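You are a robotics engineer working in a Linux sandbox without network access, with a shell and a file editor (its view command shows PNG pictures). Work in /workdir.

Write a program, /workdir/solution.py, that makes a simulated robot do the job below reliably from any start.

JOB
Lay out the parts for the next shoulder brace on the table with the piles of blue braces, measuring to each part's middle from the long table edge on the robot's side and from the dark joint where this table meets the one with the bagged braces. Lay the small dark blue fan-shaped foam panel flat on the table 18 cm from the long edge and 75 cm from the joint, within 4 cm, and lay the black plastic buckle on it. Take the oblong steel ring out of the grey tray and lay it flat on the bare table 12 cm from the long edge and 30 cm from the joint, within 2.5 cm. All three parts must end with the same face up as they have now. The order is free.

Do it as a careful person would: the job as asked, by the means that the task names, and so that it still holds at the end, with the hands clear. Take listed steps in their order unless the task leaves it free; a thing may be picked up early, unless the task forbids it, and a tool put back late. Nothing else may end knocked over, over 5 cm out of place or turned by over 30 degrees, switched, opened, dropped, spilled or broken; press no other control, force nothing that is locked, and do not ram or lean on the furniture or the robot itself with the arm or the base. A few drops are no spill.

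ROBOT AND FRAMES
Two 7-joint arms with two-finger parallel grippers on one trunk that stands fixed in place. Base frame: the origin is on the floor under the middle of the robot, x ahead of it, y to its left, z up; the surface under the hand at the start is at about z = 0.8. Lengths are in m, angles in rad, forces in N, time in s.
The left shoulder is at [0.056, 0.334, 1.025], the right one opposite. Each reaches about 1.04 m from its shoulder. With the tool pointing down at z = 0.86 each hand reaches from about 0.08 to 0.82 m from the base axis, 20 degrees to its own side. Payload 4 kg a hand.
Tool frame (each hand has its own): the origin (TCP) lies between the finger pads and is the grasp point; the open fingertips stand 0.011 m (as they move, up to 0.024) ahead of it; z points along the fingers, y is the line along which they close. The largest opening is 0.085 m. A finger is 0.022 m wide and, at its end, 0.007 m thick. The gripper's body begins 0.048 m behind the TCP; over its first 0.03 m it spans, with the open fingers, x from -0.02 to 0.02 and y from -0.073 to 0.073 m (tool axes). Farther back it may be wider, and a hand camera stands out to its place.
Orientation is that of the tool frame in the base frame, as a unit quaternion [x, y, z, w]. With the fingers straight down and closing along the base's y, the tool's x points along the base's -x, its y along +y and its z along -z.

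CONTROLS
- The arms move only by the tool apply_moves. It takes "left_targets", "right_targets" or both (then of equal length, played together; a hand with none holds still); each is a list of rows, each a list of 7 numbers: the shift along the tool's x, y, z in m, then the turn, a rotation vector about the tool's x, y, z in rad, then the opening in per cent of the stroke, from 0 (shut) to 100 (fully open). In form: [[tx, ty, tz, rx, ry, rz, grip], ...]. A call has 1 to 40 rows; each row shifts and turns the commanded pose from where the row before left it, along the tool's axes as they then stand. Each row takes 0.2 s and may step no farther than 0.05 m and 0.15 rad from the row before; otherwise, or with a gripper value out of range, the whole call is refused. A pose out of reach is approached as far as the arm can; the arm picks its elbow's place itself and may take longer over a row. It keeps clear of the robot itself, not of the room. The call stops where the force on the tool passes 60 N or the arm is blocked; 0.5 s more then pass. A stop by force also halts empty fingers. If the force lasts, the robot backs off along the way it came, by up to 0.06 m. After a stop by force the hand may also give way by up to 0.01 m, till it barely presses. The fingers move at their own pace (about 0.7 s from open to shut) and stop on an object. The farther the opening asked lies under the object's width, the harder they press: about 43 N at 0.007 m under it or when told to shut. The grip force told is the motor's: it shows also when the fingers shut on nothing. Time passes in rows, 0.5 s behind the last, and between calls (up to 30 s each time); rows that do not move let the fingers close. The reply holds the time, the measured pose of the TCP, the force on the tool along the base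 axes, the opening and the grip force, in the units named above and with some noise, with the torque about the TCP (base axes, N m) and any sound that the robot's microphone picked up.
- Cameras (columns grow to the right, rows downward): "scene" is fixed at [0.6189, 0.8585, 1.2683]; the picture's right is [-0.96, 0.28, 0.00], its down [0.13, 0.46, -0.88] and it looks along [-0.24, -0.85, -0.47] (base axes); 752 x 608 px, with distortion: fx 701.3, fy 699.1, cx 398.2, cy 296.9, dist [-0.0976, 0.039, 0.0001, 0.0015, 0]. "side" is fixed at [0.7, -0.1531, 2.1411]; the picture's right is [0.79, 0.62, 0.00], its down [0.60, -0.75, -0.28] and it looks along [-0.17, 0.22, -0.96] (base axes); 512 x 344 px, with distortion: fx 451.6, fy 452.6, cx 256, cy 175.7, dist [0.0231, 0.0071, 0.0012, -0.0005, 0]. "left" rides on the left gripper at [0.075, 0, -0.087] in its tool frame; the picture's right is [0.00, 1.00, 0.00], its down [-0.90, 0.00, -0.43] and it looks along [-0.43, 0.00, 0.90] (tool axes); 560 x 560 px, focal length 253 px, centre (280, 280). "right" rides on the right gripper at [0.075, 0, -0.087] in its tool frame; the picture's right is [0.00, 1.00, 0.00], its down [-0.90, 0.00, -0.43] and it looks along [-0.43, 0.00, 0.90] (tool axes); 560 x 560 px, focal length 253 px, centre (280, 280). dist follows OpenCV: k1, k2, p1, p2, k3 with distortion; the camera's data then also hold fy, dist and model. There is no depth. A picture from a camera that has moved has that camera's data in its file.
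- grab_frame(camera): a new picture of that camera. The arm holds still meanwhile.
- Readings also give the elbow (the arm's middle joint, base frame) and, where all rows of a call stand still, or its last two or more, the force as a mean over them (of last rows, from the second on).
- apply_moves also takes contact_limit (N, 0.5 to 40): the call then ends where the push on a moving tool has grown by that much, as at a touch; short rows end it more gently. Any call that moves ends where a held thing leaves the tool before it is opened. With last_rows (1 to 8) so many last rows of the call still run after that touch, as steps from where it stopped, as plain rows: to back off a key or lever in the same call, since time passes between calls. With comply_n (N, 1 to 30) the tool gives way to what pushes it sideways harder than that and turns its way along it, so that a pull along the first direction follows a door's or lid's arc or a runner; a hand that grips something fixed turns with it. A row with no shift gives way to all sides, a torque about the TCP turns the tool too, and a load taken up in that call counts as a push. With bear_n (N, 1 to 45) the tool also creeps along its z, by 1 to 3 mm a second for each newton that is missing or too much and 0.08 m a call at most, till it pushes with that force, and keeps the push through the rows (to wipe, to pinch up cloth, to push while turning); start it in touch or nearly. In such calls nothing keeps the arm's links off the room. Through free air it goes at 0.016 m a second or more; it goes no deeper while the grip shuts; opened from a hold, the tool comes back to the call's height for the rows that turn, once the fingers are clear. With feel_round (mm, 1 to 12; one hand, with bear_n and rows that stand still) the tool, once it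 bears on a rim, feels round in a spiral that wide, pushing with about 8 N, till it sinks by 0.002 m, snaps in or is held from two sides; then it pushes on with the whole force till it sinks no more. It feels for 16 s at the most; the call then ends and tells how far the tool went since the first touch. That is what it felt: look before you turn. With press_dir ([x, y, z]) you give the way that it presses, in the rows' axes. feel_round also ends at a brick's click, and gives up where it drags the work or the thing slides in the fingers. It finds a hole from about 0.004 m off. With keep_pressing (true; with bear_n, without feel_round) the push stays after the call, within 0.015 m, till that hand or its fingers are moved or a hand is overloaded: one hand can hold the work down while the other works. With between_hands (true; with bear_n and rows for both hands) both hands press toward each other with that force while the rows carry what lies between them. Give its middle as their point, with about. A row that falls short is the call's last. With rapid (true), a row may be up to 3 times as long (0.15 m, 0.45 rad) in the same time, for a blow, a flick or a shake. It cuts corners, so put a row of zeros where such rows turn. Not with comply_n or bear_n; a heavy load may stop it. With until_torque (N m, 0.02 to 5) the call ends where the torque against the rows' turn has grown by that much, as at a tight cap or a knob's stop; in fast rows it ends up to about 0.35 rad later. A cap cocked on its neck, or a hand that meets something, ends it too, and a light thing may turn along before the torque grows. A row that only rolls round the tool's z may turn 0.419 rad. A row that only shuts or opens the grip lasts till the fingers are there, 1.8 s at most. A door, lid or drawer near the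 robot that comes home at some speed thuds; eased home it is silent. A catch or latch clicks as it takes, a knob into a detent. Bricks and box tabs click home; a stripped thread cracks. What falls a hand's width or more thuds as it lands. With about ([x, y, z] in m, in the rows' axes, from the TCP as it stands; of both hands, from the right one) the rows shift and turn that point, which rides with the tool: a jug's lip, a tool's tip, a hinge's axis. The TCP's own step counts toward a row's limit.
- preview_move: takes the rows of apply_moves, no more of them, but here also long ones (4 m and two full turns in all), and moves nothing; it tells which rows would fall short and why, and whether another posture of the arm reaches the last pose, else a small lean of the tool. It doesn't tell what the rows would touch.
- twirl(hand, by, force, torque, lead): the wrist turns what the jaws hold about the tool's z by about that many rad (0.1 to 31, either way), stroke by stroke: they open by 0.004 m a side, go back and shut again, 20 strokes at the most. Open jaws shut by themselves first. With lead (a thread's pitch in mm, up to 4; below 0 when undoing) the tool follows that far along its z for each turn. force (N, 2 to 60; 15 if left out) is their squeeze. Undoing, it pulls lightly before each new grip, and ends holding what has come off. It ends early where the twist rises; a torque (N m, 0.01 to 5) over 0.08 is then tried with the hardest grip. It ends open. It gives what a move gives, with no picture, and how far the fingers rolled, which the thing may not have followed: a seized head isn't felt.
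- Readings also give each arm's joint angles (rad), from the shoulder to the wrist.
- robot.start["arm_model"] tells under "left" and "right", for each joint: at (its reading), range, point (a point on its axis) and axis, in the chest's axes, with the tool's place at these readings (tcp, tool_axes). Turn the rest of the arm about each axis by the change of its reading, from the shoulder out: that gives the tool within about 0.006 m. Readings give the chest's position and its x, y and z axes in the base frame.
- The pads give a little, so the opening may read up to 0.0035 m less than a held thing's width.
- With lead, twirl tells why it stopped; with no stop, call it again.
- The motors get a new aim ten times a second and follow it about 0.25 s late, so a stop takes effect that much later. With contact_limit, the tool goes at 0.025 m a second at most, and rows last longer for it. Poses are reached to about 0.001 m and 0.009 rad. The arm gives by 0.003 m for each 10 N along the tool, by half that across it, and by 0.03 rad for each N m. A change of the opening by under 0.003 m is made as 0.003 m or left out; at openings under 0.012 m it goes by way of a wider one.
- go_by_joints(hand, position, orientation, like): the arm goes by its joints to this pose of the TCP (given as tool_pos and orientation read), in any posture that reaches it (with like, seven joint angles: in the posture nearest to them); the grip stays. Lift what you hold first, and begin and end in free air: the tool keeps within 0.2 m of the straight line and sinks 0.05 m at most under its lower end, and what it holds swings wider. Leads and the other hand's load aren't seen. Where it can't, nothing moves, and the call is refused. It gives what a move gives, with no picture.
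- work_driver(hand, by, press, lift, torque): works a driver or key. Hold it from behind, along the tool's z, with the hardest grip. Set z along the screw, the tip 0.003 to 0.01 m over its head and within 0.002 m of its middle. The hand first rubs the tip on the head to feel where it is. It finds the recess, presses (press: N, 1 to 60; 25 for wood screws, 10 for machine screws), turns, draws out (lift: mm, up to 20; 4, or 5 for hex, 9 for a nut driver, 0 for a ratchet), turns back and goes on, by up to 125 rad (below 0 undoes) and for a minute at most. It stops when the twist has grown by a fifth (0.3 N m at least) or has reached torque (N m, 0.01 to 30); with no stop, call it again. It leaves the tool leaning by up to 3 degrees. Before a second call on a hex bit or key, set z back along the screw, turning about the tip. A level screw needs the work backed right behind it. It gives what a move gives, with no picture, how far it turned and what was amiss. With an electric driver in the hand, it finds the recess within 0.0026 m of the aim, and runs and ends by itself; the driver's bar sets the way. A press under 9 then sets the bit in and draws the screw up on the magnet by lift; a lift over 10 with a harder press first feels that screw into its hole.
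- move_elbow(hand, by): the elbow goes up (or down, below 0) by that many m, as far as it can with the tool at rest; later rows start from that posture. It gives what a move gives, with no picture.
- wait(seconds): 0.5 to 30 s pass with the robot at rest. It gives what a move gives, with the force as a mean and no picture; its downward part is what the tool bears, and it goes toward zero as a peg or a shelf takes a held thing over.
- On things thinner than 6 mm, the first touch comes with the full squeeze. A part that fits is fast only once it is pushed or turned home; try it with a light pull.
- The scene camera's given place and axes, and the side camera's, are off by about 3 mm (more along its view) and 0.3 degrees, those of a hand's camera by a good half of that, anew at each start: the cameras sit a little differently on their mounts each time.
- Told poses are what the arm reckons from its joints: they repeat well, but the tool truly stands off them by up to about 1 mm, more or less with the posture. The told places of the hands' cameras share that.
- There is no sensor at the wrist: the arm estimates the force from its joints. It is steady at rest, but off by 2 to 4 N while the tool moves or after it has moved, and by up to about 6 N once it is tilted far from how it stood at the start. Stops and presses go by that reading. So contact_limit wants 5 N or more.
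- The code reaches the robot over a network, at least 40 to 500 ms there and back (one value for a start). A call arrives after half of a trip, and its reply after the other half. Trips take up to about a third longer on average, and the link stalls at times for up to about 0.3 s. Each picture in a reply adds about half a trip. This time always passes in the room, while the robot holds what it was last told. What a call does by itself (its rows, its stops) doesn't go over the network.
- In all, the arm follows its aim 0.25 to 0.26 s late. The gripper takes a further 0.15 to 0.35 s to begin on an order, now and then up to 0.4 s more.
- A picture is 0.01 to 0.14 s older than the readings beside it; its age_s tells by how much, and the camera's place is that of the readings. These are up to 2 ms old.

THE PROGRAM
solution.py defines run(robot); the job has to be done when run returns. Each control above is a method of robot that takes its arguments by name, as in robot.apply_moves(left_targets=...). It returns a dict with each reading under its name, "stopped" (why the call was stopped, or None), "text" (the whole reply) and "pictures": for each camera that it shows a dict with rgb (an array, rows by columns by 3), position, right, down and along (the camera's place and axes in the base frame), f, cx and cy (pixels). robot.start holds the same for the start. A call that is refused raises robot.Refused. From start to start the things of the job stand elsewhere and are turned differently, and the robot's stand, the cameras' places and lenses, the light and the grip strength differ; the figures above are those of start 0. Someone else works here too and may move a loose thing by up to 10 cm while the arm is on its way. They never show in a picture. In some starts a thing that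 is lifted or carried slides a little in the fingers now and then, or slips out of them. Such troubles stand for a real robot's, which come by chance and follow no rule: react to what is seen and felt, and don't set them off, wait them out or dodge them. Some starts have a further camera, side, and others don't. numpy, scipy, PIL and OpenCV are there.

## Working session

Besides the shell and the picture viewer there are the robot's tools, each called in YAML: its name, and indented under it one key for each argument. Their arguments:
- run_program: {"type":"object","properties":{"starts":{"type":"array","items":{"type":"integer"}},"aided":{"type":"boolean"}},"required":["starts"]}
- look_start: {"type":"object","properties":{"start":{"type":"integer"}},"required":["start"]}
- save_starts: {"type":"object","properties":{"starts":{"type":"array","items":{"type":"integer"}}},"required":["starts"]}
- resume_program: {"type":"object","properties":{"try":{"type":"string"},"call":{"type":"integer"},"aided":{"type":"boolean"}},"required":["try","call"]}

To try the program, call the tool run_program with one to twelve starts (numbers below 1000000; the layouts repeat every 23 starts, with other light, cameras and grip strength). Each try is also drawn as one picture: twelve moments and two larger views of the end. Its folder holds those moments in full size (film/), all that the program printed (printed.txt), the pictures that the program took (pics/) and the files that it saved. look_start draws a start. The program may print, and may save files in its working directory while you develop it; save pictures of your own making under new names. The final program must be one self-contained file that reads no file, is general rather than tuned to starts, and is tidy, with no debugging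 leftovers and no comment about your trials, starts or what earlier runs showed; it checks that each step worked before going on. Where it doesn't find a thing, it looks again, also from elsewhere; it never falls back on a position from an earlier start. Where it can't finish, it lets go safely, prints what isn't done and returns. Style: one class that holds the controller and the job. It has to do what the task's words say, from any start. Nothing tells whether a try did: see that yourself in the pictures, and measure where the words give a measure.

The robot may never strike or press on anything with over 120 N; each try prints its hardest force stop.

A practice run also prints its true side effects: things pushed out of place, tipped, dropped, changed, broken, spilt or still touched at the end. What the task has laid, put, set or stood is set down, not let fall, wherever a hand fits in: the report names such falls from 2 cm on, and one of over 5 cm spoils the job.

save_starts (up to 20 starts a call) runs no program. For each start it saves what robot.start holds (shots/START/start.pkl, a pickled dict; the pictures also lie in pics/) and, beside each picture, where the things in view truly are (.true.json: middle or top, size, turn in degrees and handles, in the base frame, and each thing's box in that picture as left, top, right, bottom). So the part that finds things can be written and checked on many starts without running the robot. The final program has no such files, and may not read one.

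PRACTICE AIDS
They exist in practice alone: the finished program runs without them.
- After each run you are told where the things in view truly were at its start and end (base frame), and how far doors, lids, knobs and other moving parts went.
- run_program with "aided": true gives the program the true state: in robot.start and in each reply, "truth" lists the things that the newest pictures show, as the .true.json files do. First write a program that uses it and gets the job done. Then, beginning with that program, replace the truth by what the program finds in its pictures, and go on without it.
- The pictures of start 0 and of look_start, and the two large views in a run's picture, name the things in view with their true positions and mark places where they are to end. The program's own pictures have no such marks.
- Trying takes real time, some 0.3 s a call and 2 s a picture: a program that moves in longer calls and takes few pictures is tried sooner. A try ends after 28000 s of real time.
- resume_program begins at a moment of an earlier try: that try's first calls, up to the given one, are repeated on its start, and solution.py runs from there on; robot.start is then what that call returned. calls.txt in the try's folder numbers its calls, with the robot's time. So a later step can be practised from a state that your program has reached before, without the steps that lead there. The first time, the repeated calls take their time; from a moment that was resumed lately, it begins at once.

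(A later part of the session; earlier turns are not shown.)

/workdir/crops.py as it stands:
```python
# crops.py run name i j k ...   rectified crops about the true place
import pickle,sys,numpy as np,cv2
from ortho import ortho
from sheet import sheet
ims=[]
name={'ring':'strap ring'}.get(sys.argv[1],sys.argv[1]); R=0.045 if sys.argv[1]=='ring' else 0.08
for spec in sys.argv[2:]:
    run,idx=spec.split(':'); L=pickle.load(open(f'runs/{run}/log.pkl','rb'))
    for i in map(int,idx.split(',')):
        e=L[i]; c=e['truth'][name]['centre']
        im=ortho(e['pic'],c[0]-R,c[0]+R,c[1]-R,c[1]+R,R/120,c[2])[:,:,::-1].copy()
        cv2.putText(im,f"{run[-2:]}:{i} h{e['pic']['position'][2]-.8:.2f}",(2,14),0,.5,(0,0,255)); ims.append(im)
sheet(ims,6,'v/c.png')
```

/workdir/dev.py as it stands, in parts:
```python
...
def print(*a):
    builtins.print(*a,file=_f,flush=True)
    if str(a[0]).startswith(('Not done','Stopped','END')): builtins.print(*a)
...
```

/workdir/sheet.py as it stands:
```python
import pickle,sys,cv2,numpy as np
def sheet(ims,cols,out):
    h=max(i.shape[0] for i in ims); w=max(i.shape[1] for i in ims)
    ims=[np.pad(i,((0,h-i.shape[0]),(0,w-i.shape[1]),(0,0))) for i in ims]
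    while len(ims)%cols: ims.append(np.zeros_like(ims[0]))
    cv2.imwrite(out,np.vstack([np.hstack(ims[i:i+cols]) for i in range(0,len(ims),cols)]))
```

```bash
cd /workdir && for s in 7 5 3; do echo "== $s"; cut -c1-330 runs/010_start$s/trace.txt | grep -v "^pic6"; done
```

```text
== 7
26 survey -> None
61 touch left [0.470 0.354 0.823 0.848 0.000] -> 0.0002
78 touch left [0.494 0.085 0.827 0.283 0.000] -> 0.0063
78 panel_is_still {} -> True
85 slide left panel [0.035 -0.181] -> None
SHORT right [0.542 -0.053 1.138 1.267 0.000] [0.491 -0.166 1.132 1.038 -0.000] None ['right hand out of reach, approached as far as the arm can: row 14 (row 14: joint 6, 7 at its end (1 is at the shoulder); short by 0.01 m and 0.017 rad']
SHORT right [0.473 -0.173 1.132 1.438 -0.000] [0.490 -0.166 1.131 1.045 -0.000] None ['right hand out of reach, approached as far as the arm can: row 1 (row 1: joint 6, 7 at its end (1 is at the shoulder); short by 0.004 m and 0.087 rad)']
SHORT right [0.542 -0.053 1.138 1.267 0.000] [0.491 -0.158 1.131 1.054 0.010] None ['right hand out of reach, approached as far as the arm can: row 2 (row 2: joint 6, 7 at its end (1 is at the shoulder); short by 0.017 m and 0.035 rad)']
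SHORT right [0.473 -0.165 1.131 1.454 0.010] [0.490 -0.158 1.130 1.071 0.010] None ['right hand out of reach, approached as far as the arm can: row 1 (row 1: joint 6, 7 at its end (1 is at the shoulder); short by 0.004 m and 0.087 rad)']
102 lay_panel -> True
pic10 buckle 0.64 [0.823 0.540 0.458] err [0.969 2.469]
112 plan_grip left buckle -> ([0.818 0.538 0.822 0.458 0.300],0.0560,0.0340)
pic11 buckle 0.63 [0.823 0.541 0.458] err [0.869 2.869]
123 touch left [0.818 0.538 0.822 0.458 0.300] -> 0.0001
129 pick left buckle [0.818 0.538 0.822 0.458 0.300] 0.0560 0.0340 -> False w 0.0561
pic12 buckle 0.64 [0.884 0.596 0.458] err [0.669 2.969]
134 plan_grip left buckle -> None
143 touch left [0.870 0.584 0.836 0.707 0.525] -> 0.0110
146 slide left buckle [-0.194 -0.062] -> None
147 nudge left buckle -> None
pic13 buckle 0.05 [0.886 0.390 1.419] err [44.3 -192.1]
pic14 buckle 0.62 [0.844 0.585 0.502] err [1.569 2.669]
pic15 buckle 0.64 [0.843 0.585 0.458] err [1.269 2.569]
PREVIEW [0.837 0.581 0.823 3.599 -0.375] left hand would fall short: row 1, 2, 3, 4 (row 1: joint 4 at its end (1 is at the shoulder); short by 0.019 m and 0.454 rad; another posture of the arm reaches the last pose)
157 plan_grip left buckle -> ([0.837 0.581 0.823 0.458 0.375],0.0560,0.0340)
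pic16 buckle 0.62 [0.843 0.586 0.502] err [0.969 3.869]
168 touch left [0.836 0.583 0.823 0.502 0.375] -> 0.0001
171 pick left buckle [0.837 0.581 0.823 0.458 0.375] 0.0560 0.0340 -> True w 0.034
183 carry left [0.530 -0.092] -> True w 0.034
186 touch left [0.524 -0.096 0.834 0.506 0.380] -> 0.0136
pic17 buckle 0.59 [0.529 -0.090 0.502] err [0.600 3.569]
201 lay_buckle -> True
pic18 ring 0.77 [0.551 -0.327 0.022] err [0.800 2.769]
PREVIEW [0.551 -0.327 0.826 3.164 -0.000] right hand would fall short: row 1, 2, 3, 4 (row 1: joint 6, 7 at its end (1 is at the shoulder); short by 0.028 m and 0.698 rad; another posture of the arm reaches the last pose)
205 plan_grip right ring -> ([0.551 -0.327 0.826 0.022 0.000],0.0440,0.0220)
pic19 ring 0.77 [0.552 -0.328 0.022] err [2.169 2.169]
218 touch right [0.552 -0.328 0.826 0.022 0.000] -> 0.0039
220 pick right ring [0.551 -0.327 0.826 0.022 0.000] 0.0440 0.0220 -> True w 0.0221
PREVIEW [0.440 0.204 0.825 1.591 -0.002] right hand would fall short: row 10, 11, 12 (row 10: joint 7 at its end (1 is at the shoulder); short by 0.025 m and 0.07 rad; another posture of the arm reaches the last pose)
PREVIEW [0.440 0.204 0.825 2.114 -0.002] right hand would fall short: row 7, 8, 9, 10, 11, 12 (row 7: joint 7 at its end (1 is at the shoulder); short by 0.053 m and 0.209 rad; another posture of the arm reaches the last pose)
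PREVIEW [0.440 0.204 0.825 2.638 -0.002] right hand would fall short: row 6, 7, 8, 9, 10, 11, 12 (row 6: joint 7 at its end (1 is at the shoulder); short by 0.053 m and 0.227 rad; another posture of the arm reaches the last pose)
SHORT right [0.440 0.204 0.855 1.067 -0.002] [0.577 -0.219 0.869 0.210 -0.006] stopped in row 11 (right hand): the held thing left the tool; the commanded pose is now the measured one []
224 carry right [0.440 0.204] -> False w 0.0099
pic20 ring 0.84 [0.548 -0.194 2.902] err [-1.600 136.2]
PREVIEW [0.548 -0.194 0.822 2.902 -0.000] right hand would fall short: row 1, 2, 3, 4 (row 1: joint 6, 7 at its end (1 is at the shoulder); short by 0.033 m and 0.628 rad; another posture of the arm reaches the last pose)
PREVIEW [0.548 -0.194 0.823 2.902 -0.000] right hand would fall short: row 1, 2, 3, 4 (row 1: joint 6, 7 at its end (1 is at the shoulder); short by 0.033 m and 0.628 rad; another posture of the arm reaches the last pose)
PREVIEW [0.548 -0.194 0.817 1.331 0.000] right hand would fall short: row 1, 2 (row 1: joint 6, 7 at its end (1 is at the shoulder); short by 0.094 m and 0.314 rad; another posture of the arm reaches the last pose)
PREVIEW [0.548 -0.194 0.819 1.331 0.000] right hand would fall short: row 1, 2 (row 1: joint 6, 7 at its end (1 is at the shoulder); short by 0.092 m and 0.314 rad; another posture of the arm reaches the last pose)
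PREVIEW [0.548 -0.194 0.817 4.5 -0.000] right hand would fall short: row 1, 2, 3, 4, 5 (row 1: joint 6, 7 at its end (1 is at the shoulder); short by 0.021 m and 0.698 rad; another posture of the arm reaches the last pose)
229 plan_grip right ring -> ([0.548 -0.194 0.822 -0.240 0.000],0.0440,0.0220)
pic21 ring 0.76 [0.550 -0.195 2.880] err [0.069 134.6]
244 touch right [0.550 -0.195 0.822 -0.262 0.000] -> -0.0000
246 pick right ring [0.548 -0.194 0.822 -0.240 0.000] 0.0440 0.0220 -> True w 0.0221
PREVIEW [0.440 0.204 0.825 1.832 0.000] right hand would fall short: row 9, 10, 11 (row 9: joint 7 at its end (1 is at the shoulder); short by 0.033 m and 0.157 rad; another posture of the arm reaches the last pose)
SHORT right [0.440 0.204 0.855 1.308 0.000] [0.517 0.093 0.856 0.823 -0.002] stopped in row 30 (right hand): the held thing left the tool; the commanded pose is now the measured one []
254 carry right [0.440 0.204] -> False w 0.0099
pic22 ring 0.79 [0.527 0.085 0.763] err [-23.2 415.0]
267 plan_grip left ring -> ([0.527 0.085 0.822 0.763 0.000],0.0440,0.0220)
pic23 ring 0.80 [0.527 0.086 0.763] err [-23.0 416.1]
278 touch left [0.527 0.086 0.822 0.763 0.000] -> -0.0000
280 pick left ring [0.527 0.085 0.822 0.763 0.000] 0.0440 0.0220 -> True w 0.0221
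286 carry left [0.469 0.354] -> True w 0.0221
290 touch left [0.470 0.355 0.825 0.769 0.001] -> 0.0001
pic24 ring 0.82 [0.467 0.356 0.807] err [-0.600 3.369]
297 lay_ring -> True
SHORT right [0.543 -0.049 1.138 1.272 0.000] [0.491 -0.168 1.133 1.036 0.002] None ['right hand out of reach, approached as far as the arm can: row 14 (row 14: joint 6, 7 at its end (1 is at the shoulder); short by 0.015 m and 0.035 ra']
SHORT right [0.473 -0.175 1.133 1.436 0.002] [0.490 -0.168 1.131 1.044 0.003] None ['right hand out of reach, approached as far as the arm can: row 1 (row 1: joint 6, 7 at its end (1 is at the shoulder); short by 0.004 m and 0.087 rad)']
SHORT right [0.543 -0.049 1.138 1.272 0.000] [0.491 -0.160 1.131 1.059 0.010] None ['right hand out of reach, approached as far as the arm can: row 2 (row 2: joint 6, 7 at its end (1 is at the shoulder); short by 0.018 m and 0.035 rad)']
SHORT right [0.473 -0.167 1.131 1.459 0.010] [0.491 -0.159 1.130 1.066 0.010] None ['right hand out of reach, approached as far as the arm can: row 1 (row 1: joint 6, 7 at its end (1 is at the shoulder); short by 0.004 m and 0.087 rad)']
309 lay_panel -> False
pic26 buckle 0.60 [0.529 -0.091 0.480] err [0.600 3.169]
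312 lay_buckle -> False
pic27 ring 0.83 [0.467 0.356 0.763] err [-1.200 2.969]
321 lay_ring -> False
Done: the panel at its place.
Done: the buckle on the panel.
Done: the ring at its place.
END t 325.3 cpu 48 corner [0.349 0.654] [1.000 -0.001 -0.001 -1.000] z 0.8002 pics 28
== 5
30 survey -> None
66 touch left [0.468 0.398 0.823 0.954 0.000] -> -0.0000
SHORT right [0.439 0.027 1.138 1.494 0.000] [0.425 -0.050 1.135 1.333 0.002] None ['right hand out of reach, approached as far as the arm can: row 17 (row 17: joint 6, 7 at its end (1 is at the shoulder); short by 0.02 m and 0.052 rad']
SHORT right [0.409 -0.063 1.135 1.733 0.002] [0.424 -0.051 1.133 1.337 0.005] None ['right hand out of reach, approached as far as the arm can: row 1 (row 1: joint 6, 7 at its end (1 is at the shoulder); short by 0.004 m and 0.087 rad)']
SHORT right [0.439 0.027 1.138 1.494 0.000] [0.424 -0.048 1.133 1.337 0.005] None ['right hand out of reach, approached as far as the arm can: row 2 (row 2: joint 6, 7 at its end (1 is at the shoulder); short by 0.023 m and 0.052 rad)']
SHORT right [0.408 -0.060 1.133 1.737 0.005] [0.423 -0.048 1.132 1.355 0.012] None ['right hand out of reach, approached as far as the arm can: row 1 (row 1: joint 6, 7 at its end (1 is at the shoulder); short by 0.004 m and 0.087 rad)']
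93 touch right [0.438 -0.015 0.827 1.495 0.000] -> 0.0056
93 panel_is_still {} -> True
96 slide right panel [0.090 -0.037] -> None
SHORT right [0.539 -0.009 1.138 1.337 0.000] [0.485 -0.029 0.901 1.466 -0.004] None ['right hand out of reach, approached as far as the arm can: row 3 (row 3: joint 6, 7 at its end (1 is at the shoulder); short by 0.02 m and 0.0 rad)']
SHORT right [0.469 -0.040 0.901 1.866 -0.004] [0.483 -0.029 0.901 1.473 0.000] None ['right hand out of reach, approached as far as the arm can: row 1 (row 1: joint 6, 7 at its end (1 is at the shoulder); short by 0.003 m and 0.087 rad)']
SHORT right [0.539 -0.009 1.138 1.337 0.000] [0.485 -0.027 0.919 1.460 -0.003] None ['right hand out of reach, approached as far as the arm can: row 2 (row 2: joint 6, 7 at its end (1 is at the shoulder); short by 0.01 m and 0.0 rad)']
SHORT right [0.469 -0.039 0.919 1.860 -0.003] [0.483 -0.028 0.918 1.468 -0.003] None ['right hand out of reach, approached as far as the arm can: row 1 (row 1: joint 6, 7 at its end (1 is at the shoulder); short by 0.003 m and 0.087 rad)']
118 touch right [0.477 -0.033 0.827 1.420 0.000] -> None
SHORT right [0.483 0.011 1.138 1.420 0.000] [0.478 -0.012 0.992 1.415 -0.000] None ['right hand out of reach, approached as far as the arm can: row 6 (row 6: joint 6, 7 at its end (1 is at the shoulder); short by 0.01 m and 0.0 rad)']
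SHORT right [0.462 -0.025 0.992 1.815 -0.000] [0.477 -0.013 0.992 1.422 0.001] None ['right hand out of reach, approached as far as the arm can: row 1 (row 1: joint 6, 7 at its end (1 is at the shoulder); short by 0.003 m and 0.087 rad)']
SHORT right [0.483 0.011 1.138 1.420 0.000] [0.475 -0.011 1.001 1.422 0.004] None ['right hand out of reach, approached as far as the arm can: row 2 (row 2: joint 6, 7 at its end (1 is at the shoulder); short by 0.02 m and 0.0 rad)']
SHORT right [0.459 -0.024 1.001 1.822 0.004] [0.474 -0.012 1.000 1.431 0.005] None ['right hand out of reach, approached as far as the arm can: row 1 (row 1: joint 6, 7 at its end (1 is at the shoulder); short by 0.003 m and 0.087 rad)']
140 touch right [0.476 -0.034 0.827 1.420 0.000] -> 0.0058
140 panel_is_still {} -> True
142 slide right panel [0.052 -0.018] -> None
SHORT right [0.539 -0.009 1.138 1.337 0.000] [0.504 -0.038 0.902 1.405 -0.000] None ['right hand out of reach, approached as far as the arm can: row 3 (row 3: joint 6, 7 at its end (1 is at the shoulder); short by 0.019 m and 0.0 rad)']
SHORT right [0.487 -0.049 0.902 1.805 -0.000] [0.503 -0.039 0.902 1.405 -0.000] None ['right hand out of reach, approached as far as the arm can: row 1 (row 1: joint 6, 7 at its end (1 is at the shoulder); short by 0.003 m and 0.087 rad)']
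SHORT right [0.539 -0.009 1.138 1.337 0.000] [0.502 -0.038 0.910 1.405 0.005] None ['right hand out of reach, approached as far as the arm can: row 2 (row 2: joint 6, 7 at its end (1 is at the shoulder); short by 0.018 m and 0.0 rad)']
SHORT right [0.486 -0.049 0.910 1.805 0.005] [0.500 -0.039 0.910 1.405 0.005] None ['right hand out of reach, approached as far as the arm can: row 1 (row 1: joint 6, 7 at its end (1 is at the shoulder); short by 0.003 m and 0.087 rad)']
164 touch right [0.503 -0.043 0.827 1.377 0.000] -> None
SHORT right [0.512 0.001 1.138 1.377 0.000] [0.503 -0.028 0.956 1.368 0.002] None ['right hand out of reach, approached as far as the arm can: row 5 (row 5: joint 6, 7 at its end (1 is at the shoulder); short by 0.019 m and 0.0 rad)']
SHORT right [0.487 -0.039 0.956 1.768 0.002] [0.502 -0.029 0.956 1.377 0.002] None ['right hand out of reach, approached as far as the arm can: row 1 (row 1: joint 6, 7 at its end (1 is at the shoulder); short by 0.003 m and 0.087 rad)']
SHORT right [0.512 0.001 1.138 1.377 0.000] [0.501 -0.027 0.964 1.371 0.002] None ['right hand out of reach, approached as far as the arm can: row 2 (row 2: joint 6, 7 at its end (1 is at the shoulder); short by 0.018 m and 0.0 rad)']
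SHORT right [0.485 -0.039 0.964 1.771 0.002] [0.499 -0.028 0.964 1.378 0.002] None ['right hand out of reach, approached as far as the arm can: row 1 (row 1: joint 6, 7 at its end (1 is at the shoulder); short by 0.003 m and 0.087 rad)']
185 touch right [0.503 -0.043 0.827 1.376 0.000] -> 0.0059
185 panel_is_still {} -> True
187 slide right panel [0.026 -0.009] -> None
SHORT right [0.539 -0.009 1.138 1.337 0.000] [0.514 -0.044 0.893 1.367 -0.004] None ['right hand out of reach, approached as far as the arm can: row 3 (row 3: joint 6, 7 at its end (1 is at the shoulder); short by 0.028 m and 0.0 rad)']
SHORT right [0.497 -0.055 0.893 1.767 -0.004] [0.512 -0.045 0.893 1.375 -0.001] None ['right hand out of reach, approached as far as the arm can: row 1 (row 1: joint 6, 7 at its end (1 is at the shoulder); short by 0.003 m and 0.087 rad)']
SHORT right [0.539 -0.009 1.138 1.337 0.000] [0.513 -0.040 0.920 1.367 0.001] None ['right hand out of reach, approached as far as the arm can: row 3 (row 3: joint 6, 7 at its end (1 is at the shoulder); short by 0.028 m and 0.0 rad)']
SHORT right [0.496 -0.051 0.920 1.767 0.001] [0.511 -0.041 0.920 1.375 0.003] None ['right hand out of reach, approached as far as the arm can: row 1 (row 1: joint 6, 7 at its end (1 is at the shoulder); short by 0.003 m and 0.087 rad)']
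209 touch right [0.512 -0.047 0.827 1.362 0.000] -> 0.0055
209 panel_is_still {} -> True
211 slide right panel [0.017 -0.006] -> None
SHORT right [0.519 -0.050 0.869 1.358 -0.002] [0.519 -0.052 0.843 1.358 -0.006] None ['right hand out of reach, approached as far as the arm can: row 2 (row 2: joint 7 at its end (1 is at the shoulder); short by 0.009 m and 0.017 rad)']
SHORT right [0.539 -0.009 1.138 1.337 0.000] [0.520 -0.048 0.896 1.350 -0.004] None ['right hand out of reach, approached as far as the arm can: row 3 (row 3: joint 6, 7 at its end (1 is at the shoulder); short by 0.028 m and 0.0 rad)']
SHORT right [0.503 -0.059 0.896 1.750 -0.004] [0.517 -0.048 0.896 1.355 -0.005] None ['right hand out of reach, approached as far as the arm can: row 1 (row 1: joint 6, 7 at its end (1 is at the shoulder); short by 0.003 m and 0.087 rad)']
SHORT right [0.539 -0.009 1.138 1.337 0.000] [0.517 -0.045 0.914 1.345 0.002] None ['right hand out of reach, approached as far as the arm can: row 2 (row 2: joint 6, 7 at its end (1 is at the shoulder); short by 0.01 m and 0.0 rad)']
< truncated lines 125-141 >
...3 m and 0.052 rad; another posture of the arm reaches the last pose)
PREVIEW [0.520 -0.050 0.824 0.585 -0.002] left hand would fall short: row 7, 8, 9 (row 7: joint 7 at its end (1 is at the shoulder); short by 0.007 m and 0.035 rad; another posture of the arm reaches the last pose)
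260 carry left [0.520 -0.050] -> True w 0.072
264 touch left [0.520 -0.050 0.824 -0.464 0.004] -> 0.0111
SHORT right [0.520 -0.050 0.978 1.349 0.000] [0.512 -0.065 0.983 1.311 0.006] None ['right hand out of reach, approached as far as the arm can: row 18 (row 18: joint 6, 7 at its end (1 is at the shoulder); short by 0.018 m and 0.035 ra']
SHORT right [0.495 -0.075 0.983 1.711 0.006] [0.511 -0.065 0.983 1.320 0.006] None ['right hand out of reach, approached as far as the arm can: row 1 (row 1: joint 6, 7 at its end (1 is at the shoulder); short by 0.003 m and 0.087 rad)']
SHORT right [0.520 -0.050 0.978 1.349 0.000] [0.510 -0.064 0.983 1.320 0.006] None ['right hand out of reach, approached as far as the arm can: row 2 (row 2: joint 6, 7 at its end (1 is at the shoulder); short by 0.016 m and 0.035 rad)']
SHORT right [0.493 -0.074 0.983 1.720 0.006] [0.509 -0.064 0.981 1.328 0.006] None ['right hand out of reach, approached as far as the arm can: row 1 (row 1: joint 6, 7 at its end (1 is at the shoulder); short by 0.003 m and 0.087 rad)']
pic20 buckle 0.59 [0.521 -0.054 1.113] err [-0.400 -2.917]
283 lay_buckle -> True
pic21 ring 0.81 [0.551 -0.281 0.022] err [0.800 -1.417]
PREVIEW [0.551 -0.281 0.826 3.164 -0.000] right hand would fall short: row 1, 2, 3, 4 (row 1: joint 6, 7 at its end (1 is at the shoulder); short by 0.028 m and 0.663 rad; another posture of the arm reaches the last pose)
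PREVIEW [0.551 -0.281 0.827 3.164 -0.000] right hand would fall short: row 1, 2, 3, 4 (row 1: joint 6, 7 at its end (1 is at the shoulder); short by 0.028 m and 0.663 rad; another posture of the arm reaches the last pose)
PREVIEW [0.551 -0.281 0.821 1.593 0.000] right hand would fall short: row 1, 2 (row 1: joint 6, 7 at its end (1 is at the shoulder); short by 0.087 m and 0.593 rad; another posture of the arm reaches the last pose)
287 plan_grip right ring -> ([0.551 -0.281 0.826 0.022 0.000],0.0440,0.0220)
pic22 ring 0.77 [0.550 -0.280 -0.022] err [0.383 -0.117]
302 touch right [0.550 -0.280 0.826 -0.022 0.000] -> 0.0034
304 pick right ring [0.551 -0.281 0.826 0.022 0.000] 0.0440 0.0220 -> True w 0.022
PREVIEW [0.438 0.210 0.824 1.551 0.002] right hand would fall short: row 10, 11 (row 10: joint 7 at its end (1 is at the shoulder); short by 0.056 m and 0.157 rad; another posture of the arm reaches the last pose)
PREVIEW [0.438 0.210 0.824 2.074 0.002] right hand would fall short: row 6, 7, 8, 9, 10, 11 (row 6: joint 7 at its end (1 is at the shoulder); short by 0.014 m and 0.052 rad; another posture of the arm reaches the last pose)
PREVIEW [0.438 0.210 0.824 2.598 0.002] right hand would fall short: row 5, 6, 7, 8, 9, 10, 11 (row 5: joint 7 at its end (1 is at the shoulder); short by 0.008 m and 0.035 rad; another posture of the arm reaches the last pose)
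315 carry right [0.438 0.210] -> True w 0.022
319 touch right [0.438 0.210 0.824 1.028 0.002] -> -0.0003
pic23 ring 0.79 [0.437 0.207 1.047] err [-0.600 -2.617]
PREVIEW [0.437 0.207 0.822 1.047 0.000] left hand would fall short: row 1, 2 (row 1: joint 6, 7 at its end (1 is at the shoulder); short by 0.022 m and 0.14 rad; another posture of the arm reaches the last pose)
PREVIEW [0.437 0.207 0.823 1.047 0.000] left hand would fall short: row 1, 2 (row 1: joint 6, 7 at its end (1 is at the shoulder); short by 0.022 m and 0.14 rad; another posture of the arm reaches the last pose)
PREVIEW [0.437 0.207 0.822 4.2 -0.000] left hand would fall short: row 1, 2, 3, 4, 5 (row 1: joint 6, 7 at its end (1 is at the shoulder); short by 0.009 m and 0.332 rad; another posture of the arm reaches the last pose)
PREVIEW [0.437 0.207 0.823 4.2 -0.000] left hand would fall short: row 1, 2, 3, 4, 5 (row 1: joint 6, 7 at its end (1 is at the shoulder); short by 0.009 m and 0.349 rad; another posture of the arm reaches the last pose)
PREVIEW [0.437 0.207 0.817 2.618 -0.000] left hand would fall short: row 1, 2, 3, 4 (row 1: joint 6, 7 at its end (1 is at the shoulder); short by 0.014 m and 0.297 rad; another posture of the arm reaches the last pose)
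PREVIEW [0.437 0.207 0.819 2.618 -0.000] left hand would fall short: row 1, 2, 3, 4 (row 1: joint 6, 7 at its end (1 is at the shoulder); short by 0.014 m and 0.297 rad; another posture of the arm reaches the last pose)
335 plan_grip left ring -> ([0.437 0.207 0.817 -0.524 0.000],0.0680,0.0460)
pic24 ring 0.76 [0.436 0.208 1.025] err [-1.800 -1.717]
349 touch left [0.436 0.208 0.817 -0.546 0.000] -> -0.0000
352 pick left ring [0.437 0.207 0.817 -0.524 0.000] 0.0680 0.0460 -> True w 0.046
356 carry left [0.467 0.397] -> True w 0.046
360 touch left [0.467 0.398 0.822 1.029 -0.004] -> 0.0002
pic25 ring 0.79 [0.469 0.394 2.618] err [0.600 -1.817]
367 lay_ring -> True
SHORT right [0.530 -0.006 1.138 1.349 0.000] [0.483 -0.134 1.131 1.098 0.002] None ['right hand out of reach, approached as far as the arm can: row 15 (row 15: joint 6, 7 at its end (1 is at the shoulder); short by 0.02 m and 0.035 rad']
SHORT right [0.465 -0.143 1.131 1.498 0.002] [0.482 -0.135 1.132 1.108 0.004] None ['right hand out of reach, approached as far as the arm can: row 1 (row 1: joint 6, 7 at its end (1 is at the shoulder); short by 0.004 m and 0.087 rad)']
SHORT right [0.530 -0.006 1.138 1.349 0.000] [0.483 -0.130 1.131 1.116 0.010] None ['right hand out of reach, approached as far as the arm can: row 2 (row 2: joint 6, 7 at its end (1 is at the shoulder); short by 0.023 m and 0.052 rad)']
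SHORT right [0.465 -0.138 1.131 1.516 0.010] [0.481 -0.130 1.130 1.124 0.010] None ['right hand out of reach, approached as far as the arm can: row 1 (row 1: joint 6, 7 at its end (1 is at the shoulder); short by 0.004 m and 0.087 rad)']
380 lay_panel -> False
SHORT right [0.521 -0.054 0.978 1.343 0.000] [0.521 -0.052 0.995 1.267 0.010] None ['right hand out of reach, approached as far as the arm can: row 7 (row 7: joint 6, 7 at its end (1 is at the shoulder); short by 0.018 m and 0.07 rad)']
SHORT right [0.504 -0.062 0.995 1.667 0.010] [0.519 -0.052 0.996 1.277 0.009] None ['right hand out of reach, approached as far as the arm can: row 1 (row 1: joint 6, 7 at its end (1 is at the shoulder); short by 0.003 m and 0.087 rad)']
SHORT right [0.521 -0.054 0.978 1.343 0.000] [0.518 -0.053 0.992 1.284 0.008] None ['right hand out of reach, approached as far as the arm can: row 2 (row 2: joint 6, 7 at its end (1 is at the shoulder); short by 0.016 m and 0.07 rad)']
SHORT right [0.501 -0.063 0.992 1.684 0.008] [0.516 -0.053 0.993 1.294 0.009] None ['right hand out of reach, approached as far as the arm can: row 1 (row 1: joint 6, 7 at its end (1 is at the shoulder); short by 0.003 m and 0.087 rad)']
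pic27 buckle 0.59 [0.521 -0.054 1.113] err [-0.400 -3.217]
389 lay_buckle -> False
pic28 ring 0.78 [0.469 0.394 2.618] err [0.600 -1.617]
398 lay_ring -> False
Done: the panel at its place.
Done: the buckle on the panel.
Done: the ring at its place.
END t 402.8 cpu 49 corner [0.347 0.697] [1.000 0.003 0.003 -1.000] z 0.8000 pics 29
== 3
26 survey -> None
61 touch left [0.472 0.352 0.823 0.843 0.000] -> -0.0002
79 touch left [0.501 0.002 0.827 0.159 0.000] -> 0.0067
79 panel_is_still {} -> True
83 slide left panel [0.032 -0.101] -> None
SHORT right [0.547 -0.056 1.138 1.258 0.000] [0.493 -0.175 1.132 1.027 -0.003] None ['right hand out of reach, approached as far as the arm can: row 14 (row 14: joint 6, 7 at its end (1 is at the shoulder); short by 0.017 m and 0.035 ra']
SHORT right [0.474 -0.182 1.132 1.427 -0.003] [0.492 -0.175 1.131 1.033 0.010] None ['right hand out of reach, approached as far as the arm can: row 1 (row 1: joint 6, 7 at its end (1 is at the shoulder); short by 0.004 m and 0.087 rad)']
SHORT right [0.547 -0.056 1.138 1.258 0.000] [0.494 -0.167 1.131 1.043 0.012] None ['right hand out of reach, approached as far as the arm can: row 2 (row 2: joint 6, 7 at its end (1 is at the shoulder); short by 0.018 m and 0.035 rad)']
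SHORT right [0.475 -0.174 1.131 1.443 0.012] [0.493 -0.167 1.130 1.052 0.012] None ['right hand out of reach, approached as far as the arm can: row 1 (row 1: joint 6, 7 at its end (1 is at the shoulder); short by 0.004 m and 0.087 rad)']
100 lay_panel -> True
pic10 buckle 0.60 [0.548 0.184 2.727] err [1.600 0.347]
110 plan_grip left buckle -> ([0.548 0.184 0.820 2.727 -0.000],0.0560,0.0340)
pic11 buckle 0.60 [0.549 0.183 2.727] err [2.747 -1.053]
124 touch left [0.549 0.183 0.820 2.727 0.000] -> 0.0001
126 pick left buckle [0.548 0.184 0.820 2.727 -0.000] 0.0560 0.0340 -> True w 0.034
131 carry left [0.529 -0.097] -> True w 0.034
135 touch left [0.530 -0.096 0.831 2.731 0.004] -> 0.0082
pic12 buckle 0.61 [0.527 -0.098 2.727] err [-0.400 -2.953]
150 lay_buckle -> True
pic13 ring 0.79 [0.549 -0.331 0.022] err [-1.000 -1.353]
PREVIEW [0.549 -0.331 0.826 3.164 -0.000] right hand would fall short: row 1, 2, 3, 4 (row 1: joint 6, 7 at its end (1 is at the shoulder); short by 0.029 m and 0.698 rad; another posture of the arm reaches the last pose)
154 plan_grip right ring -> ([0.549 -0.331 0.826 0.022 0.000],0.0440,0.0220)
pic14 ring 0.80 [0.548 -0.329 0.044] err [-1.553 0.647]
166 touch right [0.548 -0.329 0.826 0.044 0.000] -> 0.0040
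168 pick right ring [0.549 -0.331 0.826 0.022 0.000] 0.0440 0.0220 -> True w 0.0221
PREVIEW [0.444 0.196 0.824 1.611 -0.004] right hand would fall short: row 10, 11, 12 (row 10: joint 7 at its end (1 is at the shoulder); short by 0.049 m and 0.14 rad; another posture of the arm reaches the last pose)
PREVIEW [0.444 0.196 0.824 2.134 -0.004] right hand would fall short: row 6, 7, 8, 9, 10, 11, 12 (row 6: joint 7 at its end (1 is at the shoulder); short by 0.023 m and 0.087 rad; another posture of the arm reaches the last pose)
PREVIEW [0.444 0.196 0.824 2.658 -0.004] right hand would fall short: row 5, 6, 7, 8, 9, 10, 11, 12 (row 5: joint 7 at its end (1 is at the shoulder); short by 0.012 m and 0.052 rad; another posture of the arm reaches the last pose)
SHORT right [0.444 0.196 0.854 1.087 -0.004] [0.609 -0.023 0.853 0.611 -0.004] stopped in row 26 (right hand): the held thing left the tool; the commanded pose is now the measured one []
176 carry right [0.444 0.196] -> False w 0.0097
pic15 ring 0.83 [0.622 -0.036 0.676] err [1.600 1.147]
189 plan_grip left ring -> ([0.622 -0.036 0.822 0.676 0.000],0.0440,0.0220)
pic16 ring 0.86 [0.621 -0.035 0.632] err [1.047 2.047]
200 touch left [0.621 -0.035 0.822 0.632 0.000] -> 0.0037
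202 pick left ring [0.622 -0.036 0.822 0.676 0.000] 0.0440 0.0220 -> False w 0.0441
pic17 ring 0.79 [0.625 -0.036 0.588] err [2.200 2.147]
205 plan_grip left ring -> ([0.625 -0.036 0.822 0.588 0.000],0.0440,0.0220)
pic18 ring 0.84 [0.625 -0.035 0.632] err [1.547 2.547]
217 touch left [0.625 -0.035 0.822 0.632 0.000] -> 0.0035
218 pick left ring [0.625 -0.036 0.822 0.588 0.000] 0.0440 0.0220 -> False w 0.0443
pic19 ring 0.81 [0.625 -0.035 0.524] err [2.200 1.847]
222 plan_grip left ring -> ([0.625 -0.035 0.822 0.524 0.000],0.0440,0.0220)
pic20 ring 0.83 [0.624 -0.034 0.524] err [1.447 2.647]
234 touch left [0.624 -0.034 0.822 0.524 0.000] -> 0.0033
235 pick left ring [0.625 -0.035 0.822 0.524 0.000] 0.0440 0.0220 -> False w 0.0443
pic21 ring 0.79 [0.626 -0.035 0.524] err [1.800 2.247]
239 plan_grip left ring -> ([0.626 -0.035 0.822 0.524 0.000],0.0440,0.0220)
pic22 ring 0.82 [0.625 -0.035 0.524] err [1.147 2.347]
250 touch left [0.625 -0.035 0.822 0.524 0.000] -> 0.0035
252 pick left ring [0.626 -0.035 0.822 0.524 0.000] 0.0440 0.0220 -> False w 0.0447
pic23 ring 0.80 [0.626 -0.034 0.524] err [1.800 1.847]
255 plan_grip left ring -> ([0.626 -0.034 0.822 0.524 0.000],0.0440,0.0220)
pic24 ring 0.84 [0.625 -0.034 0.524] err [1.147 2.447]
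267 touch left [0.625 -0.034 0.822 0.524 0.000] -> 0.0037
269 pick left ring [0.626 -0.034 0.822 0.524 0.000] 0.0440 0.0220 -> False w 0.0441
pic25 ring 0.82 [0.626 -0.035 0.524] err [2.400 1.447]
272 plan_grip left ring -> ([0.626 -0.035 0.822 0.524 0.000],0.0440,0.0220)
pic26 ring 0.83 [0.625 -0.033 0.524] err [1.247 3.147]
284 touch left [0.625 -0.033 0.822 0.524 0.000] -> 0.0034
285 pick left ring [0.626 -0.035 0.822 0.524 0.000] 0.0440 0.0220 -> False w 0.0443
pic27 ring 0.82 [0.627 -0.034 0.480] err [2.000 1.347]
289 plan_grip left ring -> ([0.627 -0.034 0.822 0.480 0.000],0.0440,0.0220)
pic28 ring 0.83 [0.627 -0.033 0.524] err [1.547 1.747]
301 touch left [0.627 -0.033 0.822 0.524 0.000] -> 0.0032
302 pick left ring [0.627 -0.034 0.822 0.480 0.000] 0.0440 0.0220 -> False w 0.0443
pic29 ring 0.82 [0.628 -0.032 0.480] err [1.600 1.847]
306 plan_grip left ring -> ([0.628 -0.032 0.822 0.480 0.000],0.0440,0.0220)
pic30 ring 0.83 [0.628 -0.032 0.524] err [1.547 1.547]
318 touch left [0.628 -0.032 0.822 0.524 0.000] -> 0.0027
320 pick left ring [0.628 -0.032 0.822 0.480 0.000] 0.0440 0.0220 -> True w 0.0221
328 carry left [0.473 0.351] -> True w 0.0221
331 touch left [0.474 0.351 0.824 1.046 -0.003] -> 0.0030
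pic31 ring 0.82 [0.491 0.345 1.047] err [-0.200 1.747]
338 plan_grip left ring -> ([0.491 0.345 0.822 1.047 0.000],0.0440,0.0220)
pic32 ring 0.82 [0.491 0.344 1.003] err [-0.200 0.747]
349 touch left [0.491 0.344 0.822 1.003 0.000] -> -0.0001
351 pick left ring [0.491 0.345 0.822 1.047 0.000] 0.0440 0.0220 -> True w 0.0221
353 carry left [0.473 0.351] -> True w 0.0221
356 touch left [0.473 0.351 0.824 1.003 -0.001] -> 0.0002
SHORT right [0.543 -0.054 1.138 1.264 0.000] [0.493 -0.168 1.131 1.037 0.002] None ['right hand out of reach, approached as far as the arm can: row 14 (row 14: joint 6, 7 at its end (1 is at the shoulder); short by 0.01 m and 0.017 rad']
SHORT right [0.474 -0.175 1.131 1.437 0.002] [0.491 -0.168 1.131 1.044 0.004] None ['right hand out of reach, approached as far as the arm can: row 1 (row 1: joint 6, 7 at its end (1 is at the shoulder); short by 0.004 m and 0.087 rad)']
SHORT right [0.543 -0.054 1.138 1.264 0.000] [0.492 -0.163 1.131 1.054 0.007] None ['right hand out of reach, approached as far as the arm can: row 2 (row 2: joint 6, 7 at its end (1 is at the shoulder); short by 0.02 m and 0.035 rad)']
SHORT right [0.473 -0.170 1.131 1.454 0.007] [0.491 -0.163 1.130 1.063 0.009] None ['right hand out of reach, approached as far as the arm can: row 1 (row 1: joint 6, 7 at its end (1 is at the shoulder); short by 0.004 m and 0.087 rad)']
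372 lay_panel -> False
pic34 buckle 0.62 [0.533 -0.092 2.749] err [0.600 -1.653]
376 lay_buckle -> False
pic35 ring 0.83 [0.472 0.353 1.003] err [0.200 2.547]
385 lay_ring -> False
Done: the panel at its place.
Done: the buckle on the panel.
Done: the ring at its place.
END t 388.7 cpu 67 corner [0.353 0.651] [1.000 0.001 0.001 -1.000] z 0.7998 pics 36
```

View /workdir/runs/010_start7/film.png

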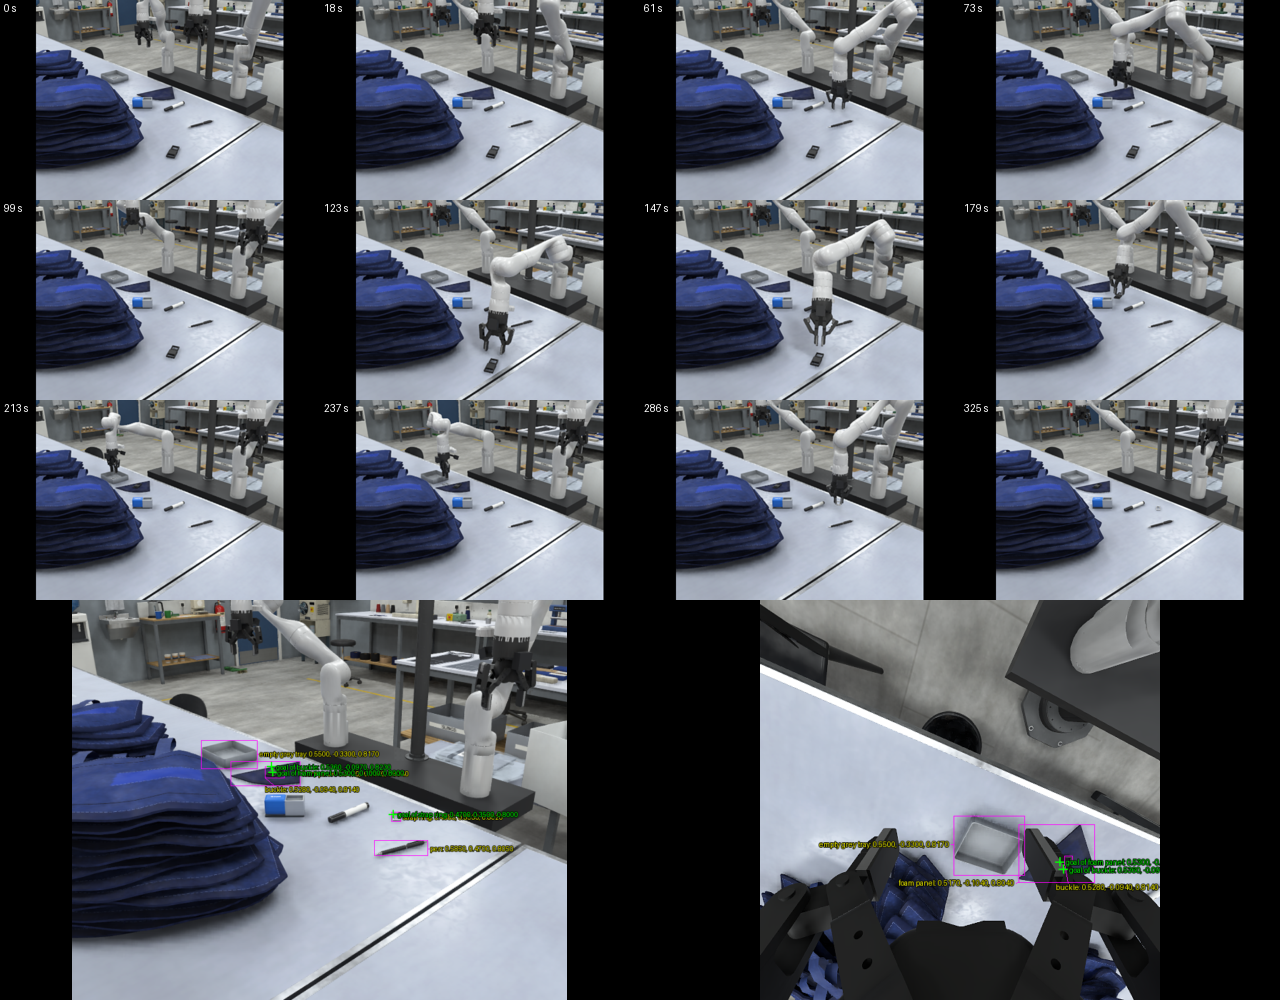

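```bash
cd /workdir && grep -v "^SHORT right" runs/010_start5/trace.txt | sed -n '16,36p' | cut -c1-200; sed -n '44,58p' runs/010_start7/calls.txt; python3 -c "
import pickle
for s in (0,5,7,13): 
    d=pickle.load(open(f'shots/{s}/start.pkl','rb')); print(d['left_joint angles'],d['right_joint angles'])"; python3 crops.py ring 010_start3:15,16,17,22,29,30,31,32 010_start7:19,20,21,22
```

```text
209 touch right [0.512 -0.047 0.827 1.362 0.000] -> 0.0055
209 panel_is_still {} -> True
211 slide right panel [0.017 -0.006] -> None
222 lay_panel -> True
SHORT left [0.673 0.310 0.970 0.762 0.000] [0.567 0.389 1.017 0.898 0.002] None ['left hand out of reach, approached as far as the arm can: row 12 (row 12: joint 6, 7 at its end (1 is at the shoulder)
SHORT left [0.547 0.387 1.017 1.298 0.002] [0.565 0.390 1.017 0.909 0.002] None ['left hand out of reach, approached as far as the arm can: row 1 (row 1: joint 6, 7 at its end (1 is at the shoulder); 
SHORT left [0.673 0.310 0.970 0.762 0.000] [0.571 0.385 1.013 0.893 0.010] None ['left hand out of reach, approached as far as the arm can: row 2 (row 2: joint 6, 7 at its end (1 is at the shoulder); 
SHORT left [0.551 0.383 1.013 1.293 0.010] [0.568 0.386 1.013 0.900 0.012] None ['left hand out of reach, approached as far as the arm can: row 1 (row 1: joint 6, 7 at its end (1 is at the shoulder); 
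pic18 buckle 0.61 [0.672 0.312 0.568] err [-3.417 -2.717]
PREVIEW [0.672 0.312 0.820 0.568 0.000] left hand would fall short: row 2 (row 2: joint 7 at its end (1 is at the shoulder); short by 0.04 m and 0.0 rad; another posture of the arm reaches the last po
PREVIEW [0.672 0.312 0.821 0.568 0.000] left hand would fall short: row 1 (row 1: joint 7 at its end (1 is at the shoulder); short by 0.004 m and 0.017 rad; another posture of the arm reaches the last
PREVIEW [0.672 0.312 0.820 3.709 -0.000] left hand would fall short: row 1, 2, 3, 4, 5 (row 1: joint 7 at its end (1 is at the shoulder); short by 0.011 m and 0.401 rad; another posture of the arm rea
PREVIEW [0.672 0.312 0.821 3.709 -0.000] left hand would fall short: row 1, 2, 3, 4, 5 (row 1: joint 7 at its end (1 is at the shoulder); short by 0.011 m and 0.401 rad; another posture of the arm rea
PREVIEW [0.672 0.312 0.811 2.138 -0.000] left hand would fall short: row 1, 2, 3, 4 (row 1: joint 6, 7 at its end (1 is at the shoulder); short by 0.018 m and 0.332 rad; another posture of the arm rea
237 plan_grip left buckle -> ([0.672 0.312 0.811 -1.003 0.000],0.0850,0.0720)
pic19 buckle 0.64 [0.670 0.315 0.590] err [-4.8 0.483]
250 touch left [0.670 0.315 0.811 -0.981 0.000] -> -0.0006
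252 pick left buckle [0.672 0.312 0.811 -1.003 0.000] 0.0850 0.0720 -> True w 0.072
PREVIEW [0.520 -0.050 0.824 0.062 -0.002] left hand would fall short: row 9 (row 9: joint 7 at its end (1 is at the shoulder); short by 0.023 m and 0.052 rad; another posture of the arm reaches the la
PREVIEW [0.520 -0.050 0.824 0.585 -0.002] left hand would fall short: row 7, 8, 9 (row 7: joint 7 at its end (1 is at the shoulder); short by 0.007 m and 0.035 rad; another posture of the arm reaches 
260 carry left [0.520 -0.050] -> True w 0.072
44 117.3 s grab_frame
45 118.6 s apply_moves
46 123.3 s apply_moves
47 124.3 s apply_moves
48 125.9 s apply_moves
49 127.5 s apply_moves
50 129.1 s apply_moves
51 130.7 s apply_moves
52 133.5 s apply_moves
53 133.6 s grab_frame
54 134.6 s preview_move
55 136.4 s apply_moves
56 138.8 s apply_moves
57 143.0 s apply_moves
58 145.8 s apply_moves
[-0.721, 0.461, -1.243, 1.511, 0.436, 1.478, 2.611] [0.3, 0.4, -0.387, 1.375, 0.15, 1.393, 2.456]
[0.637, 0.524, 1.175, 1.361, -0.48, 1.562, -2.655] [0.127, 0.351, -0.565, 1.271, 0.185, 1.571, 2.475]
[-0.778, 0.581, -1.772, 1.538, 0.574, 1.709, 2.199] [0.033, 0.37, -0.661, 1.449, 0.229, 1.401, 2.442]
[0.344, 0.49, 0.843, 1.452, -0.374, 1.363, -2.632] [0.251, 0.368, -0.438, 1.243, 0.154, 1.562, 2.477]
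```

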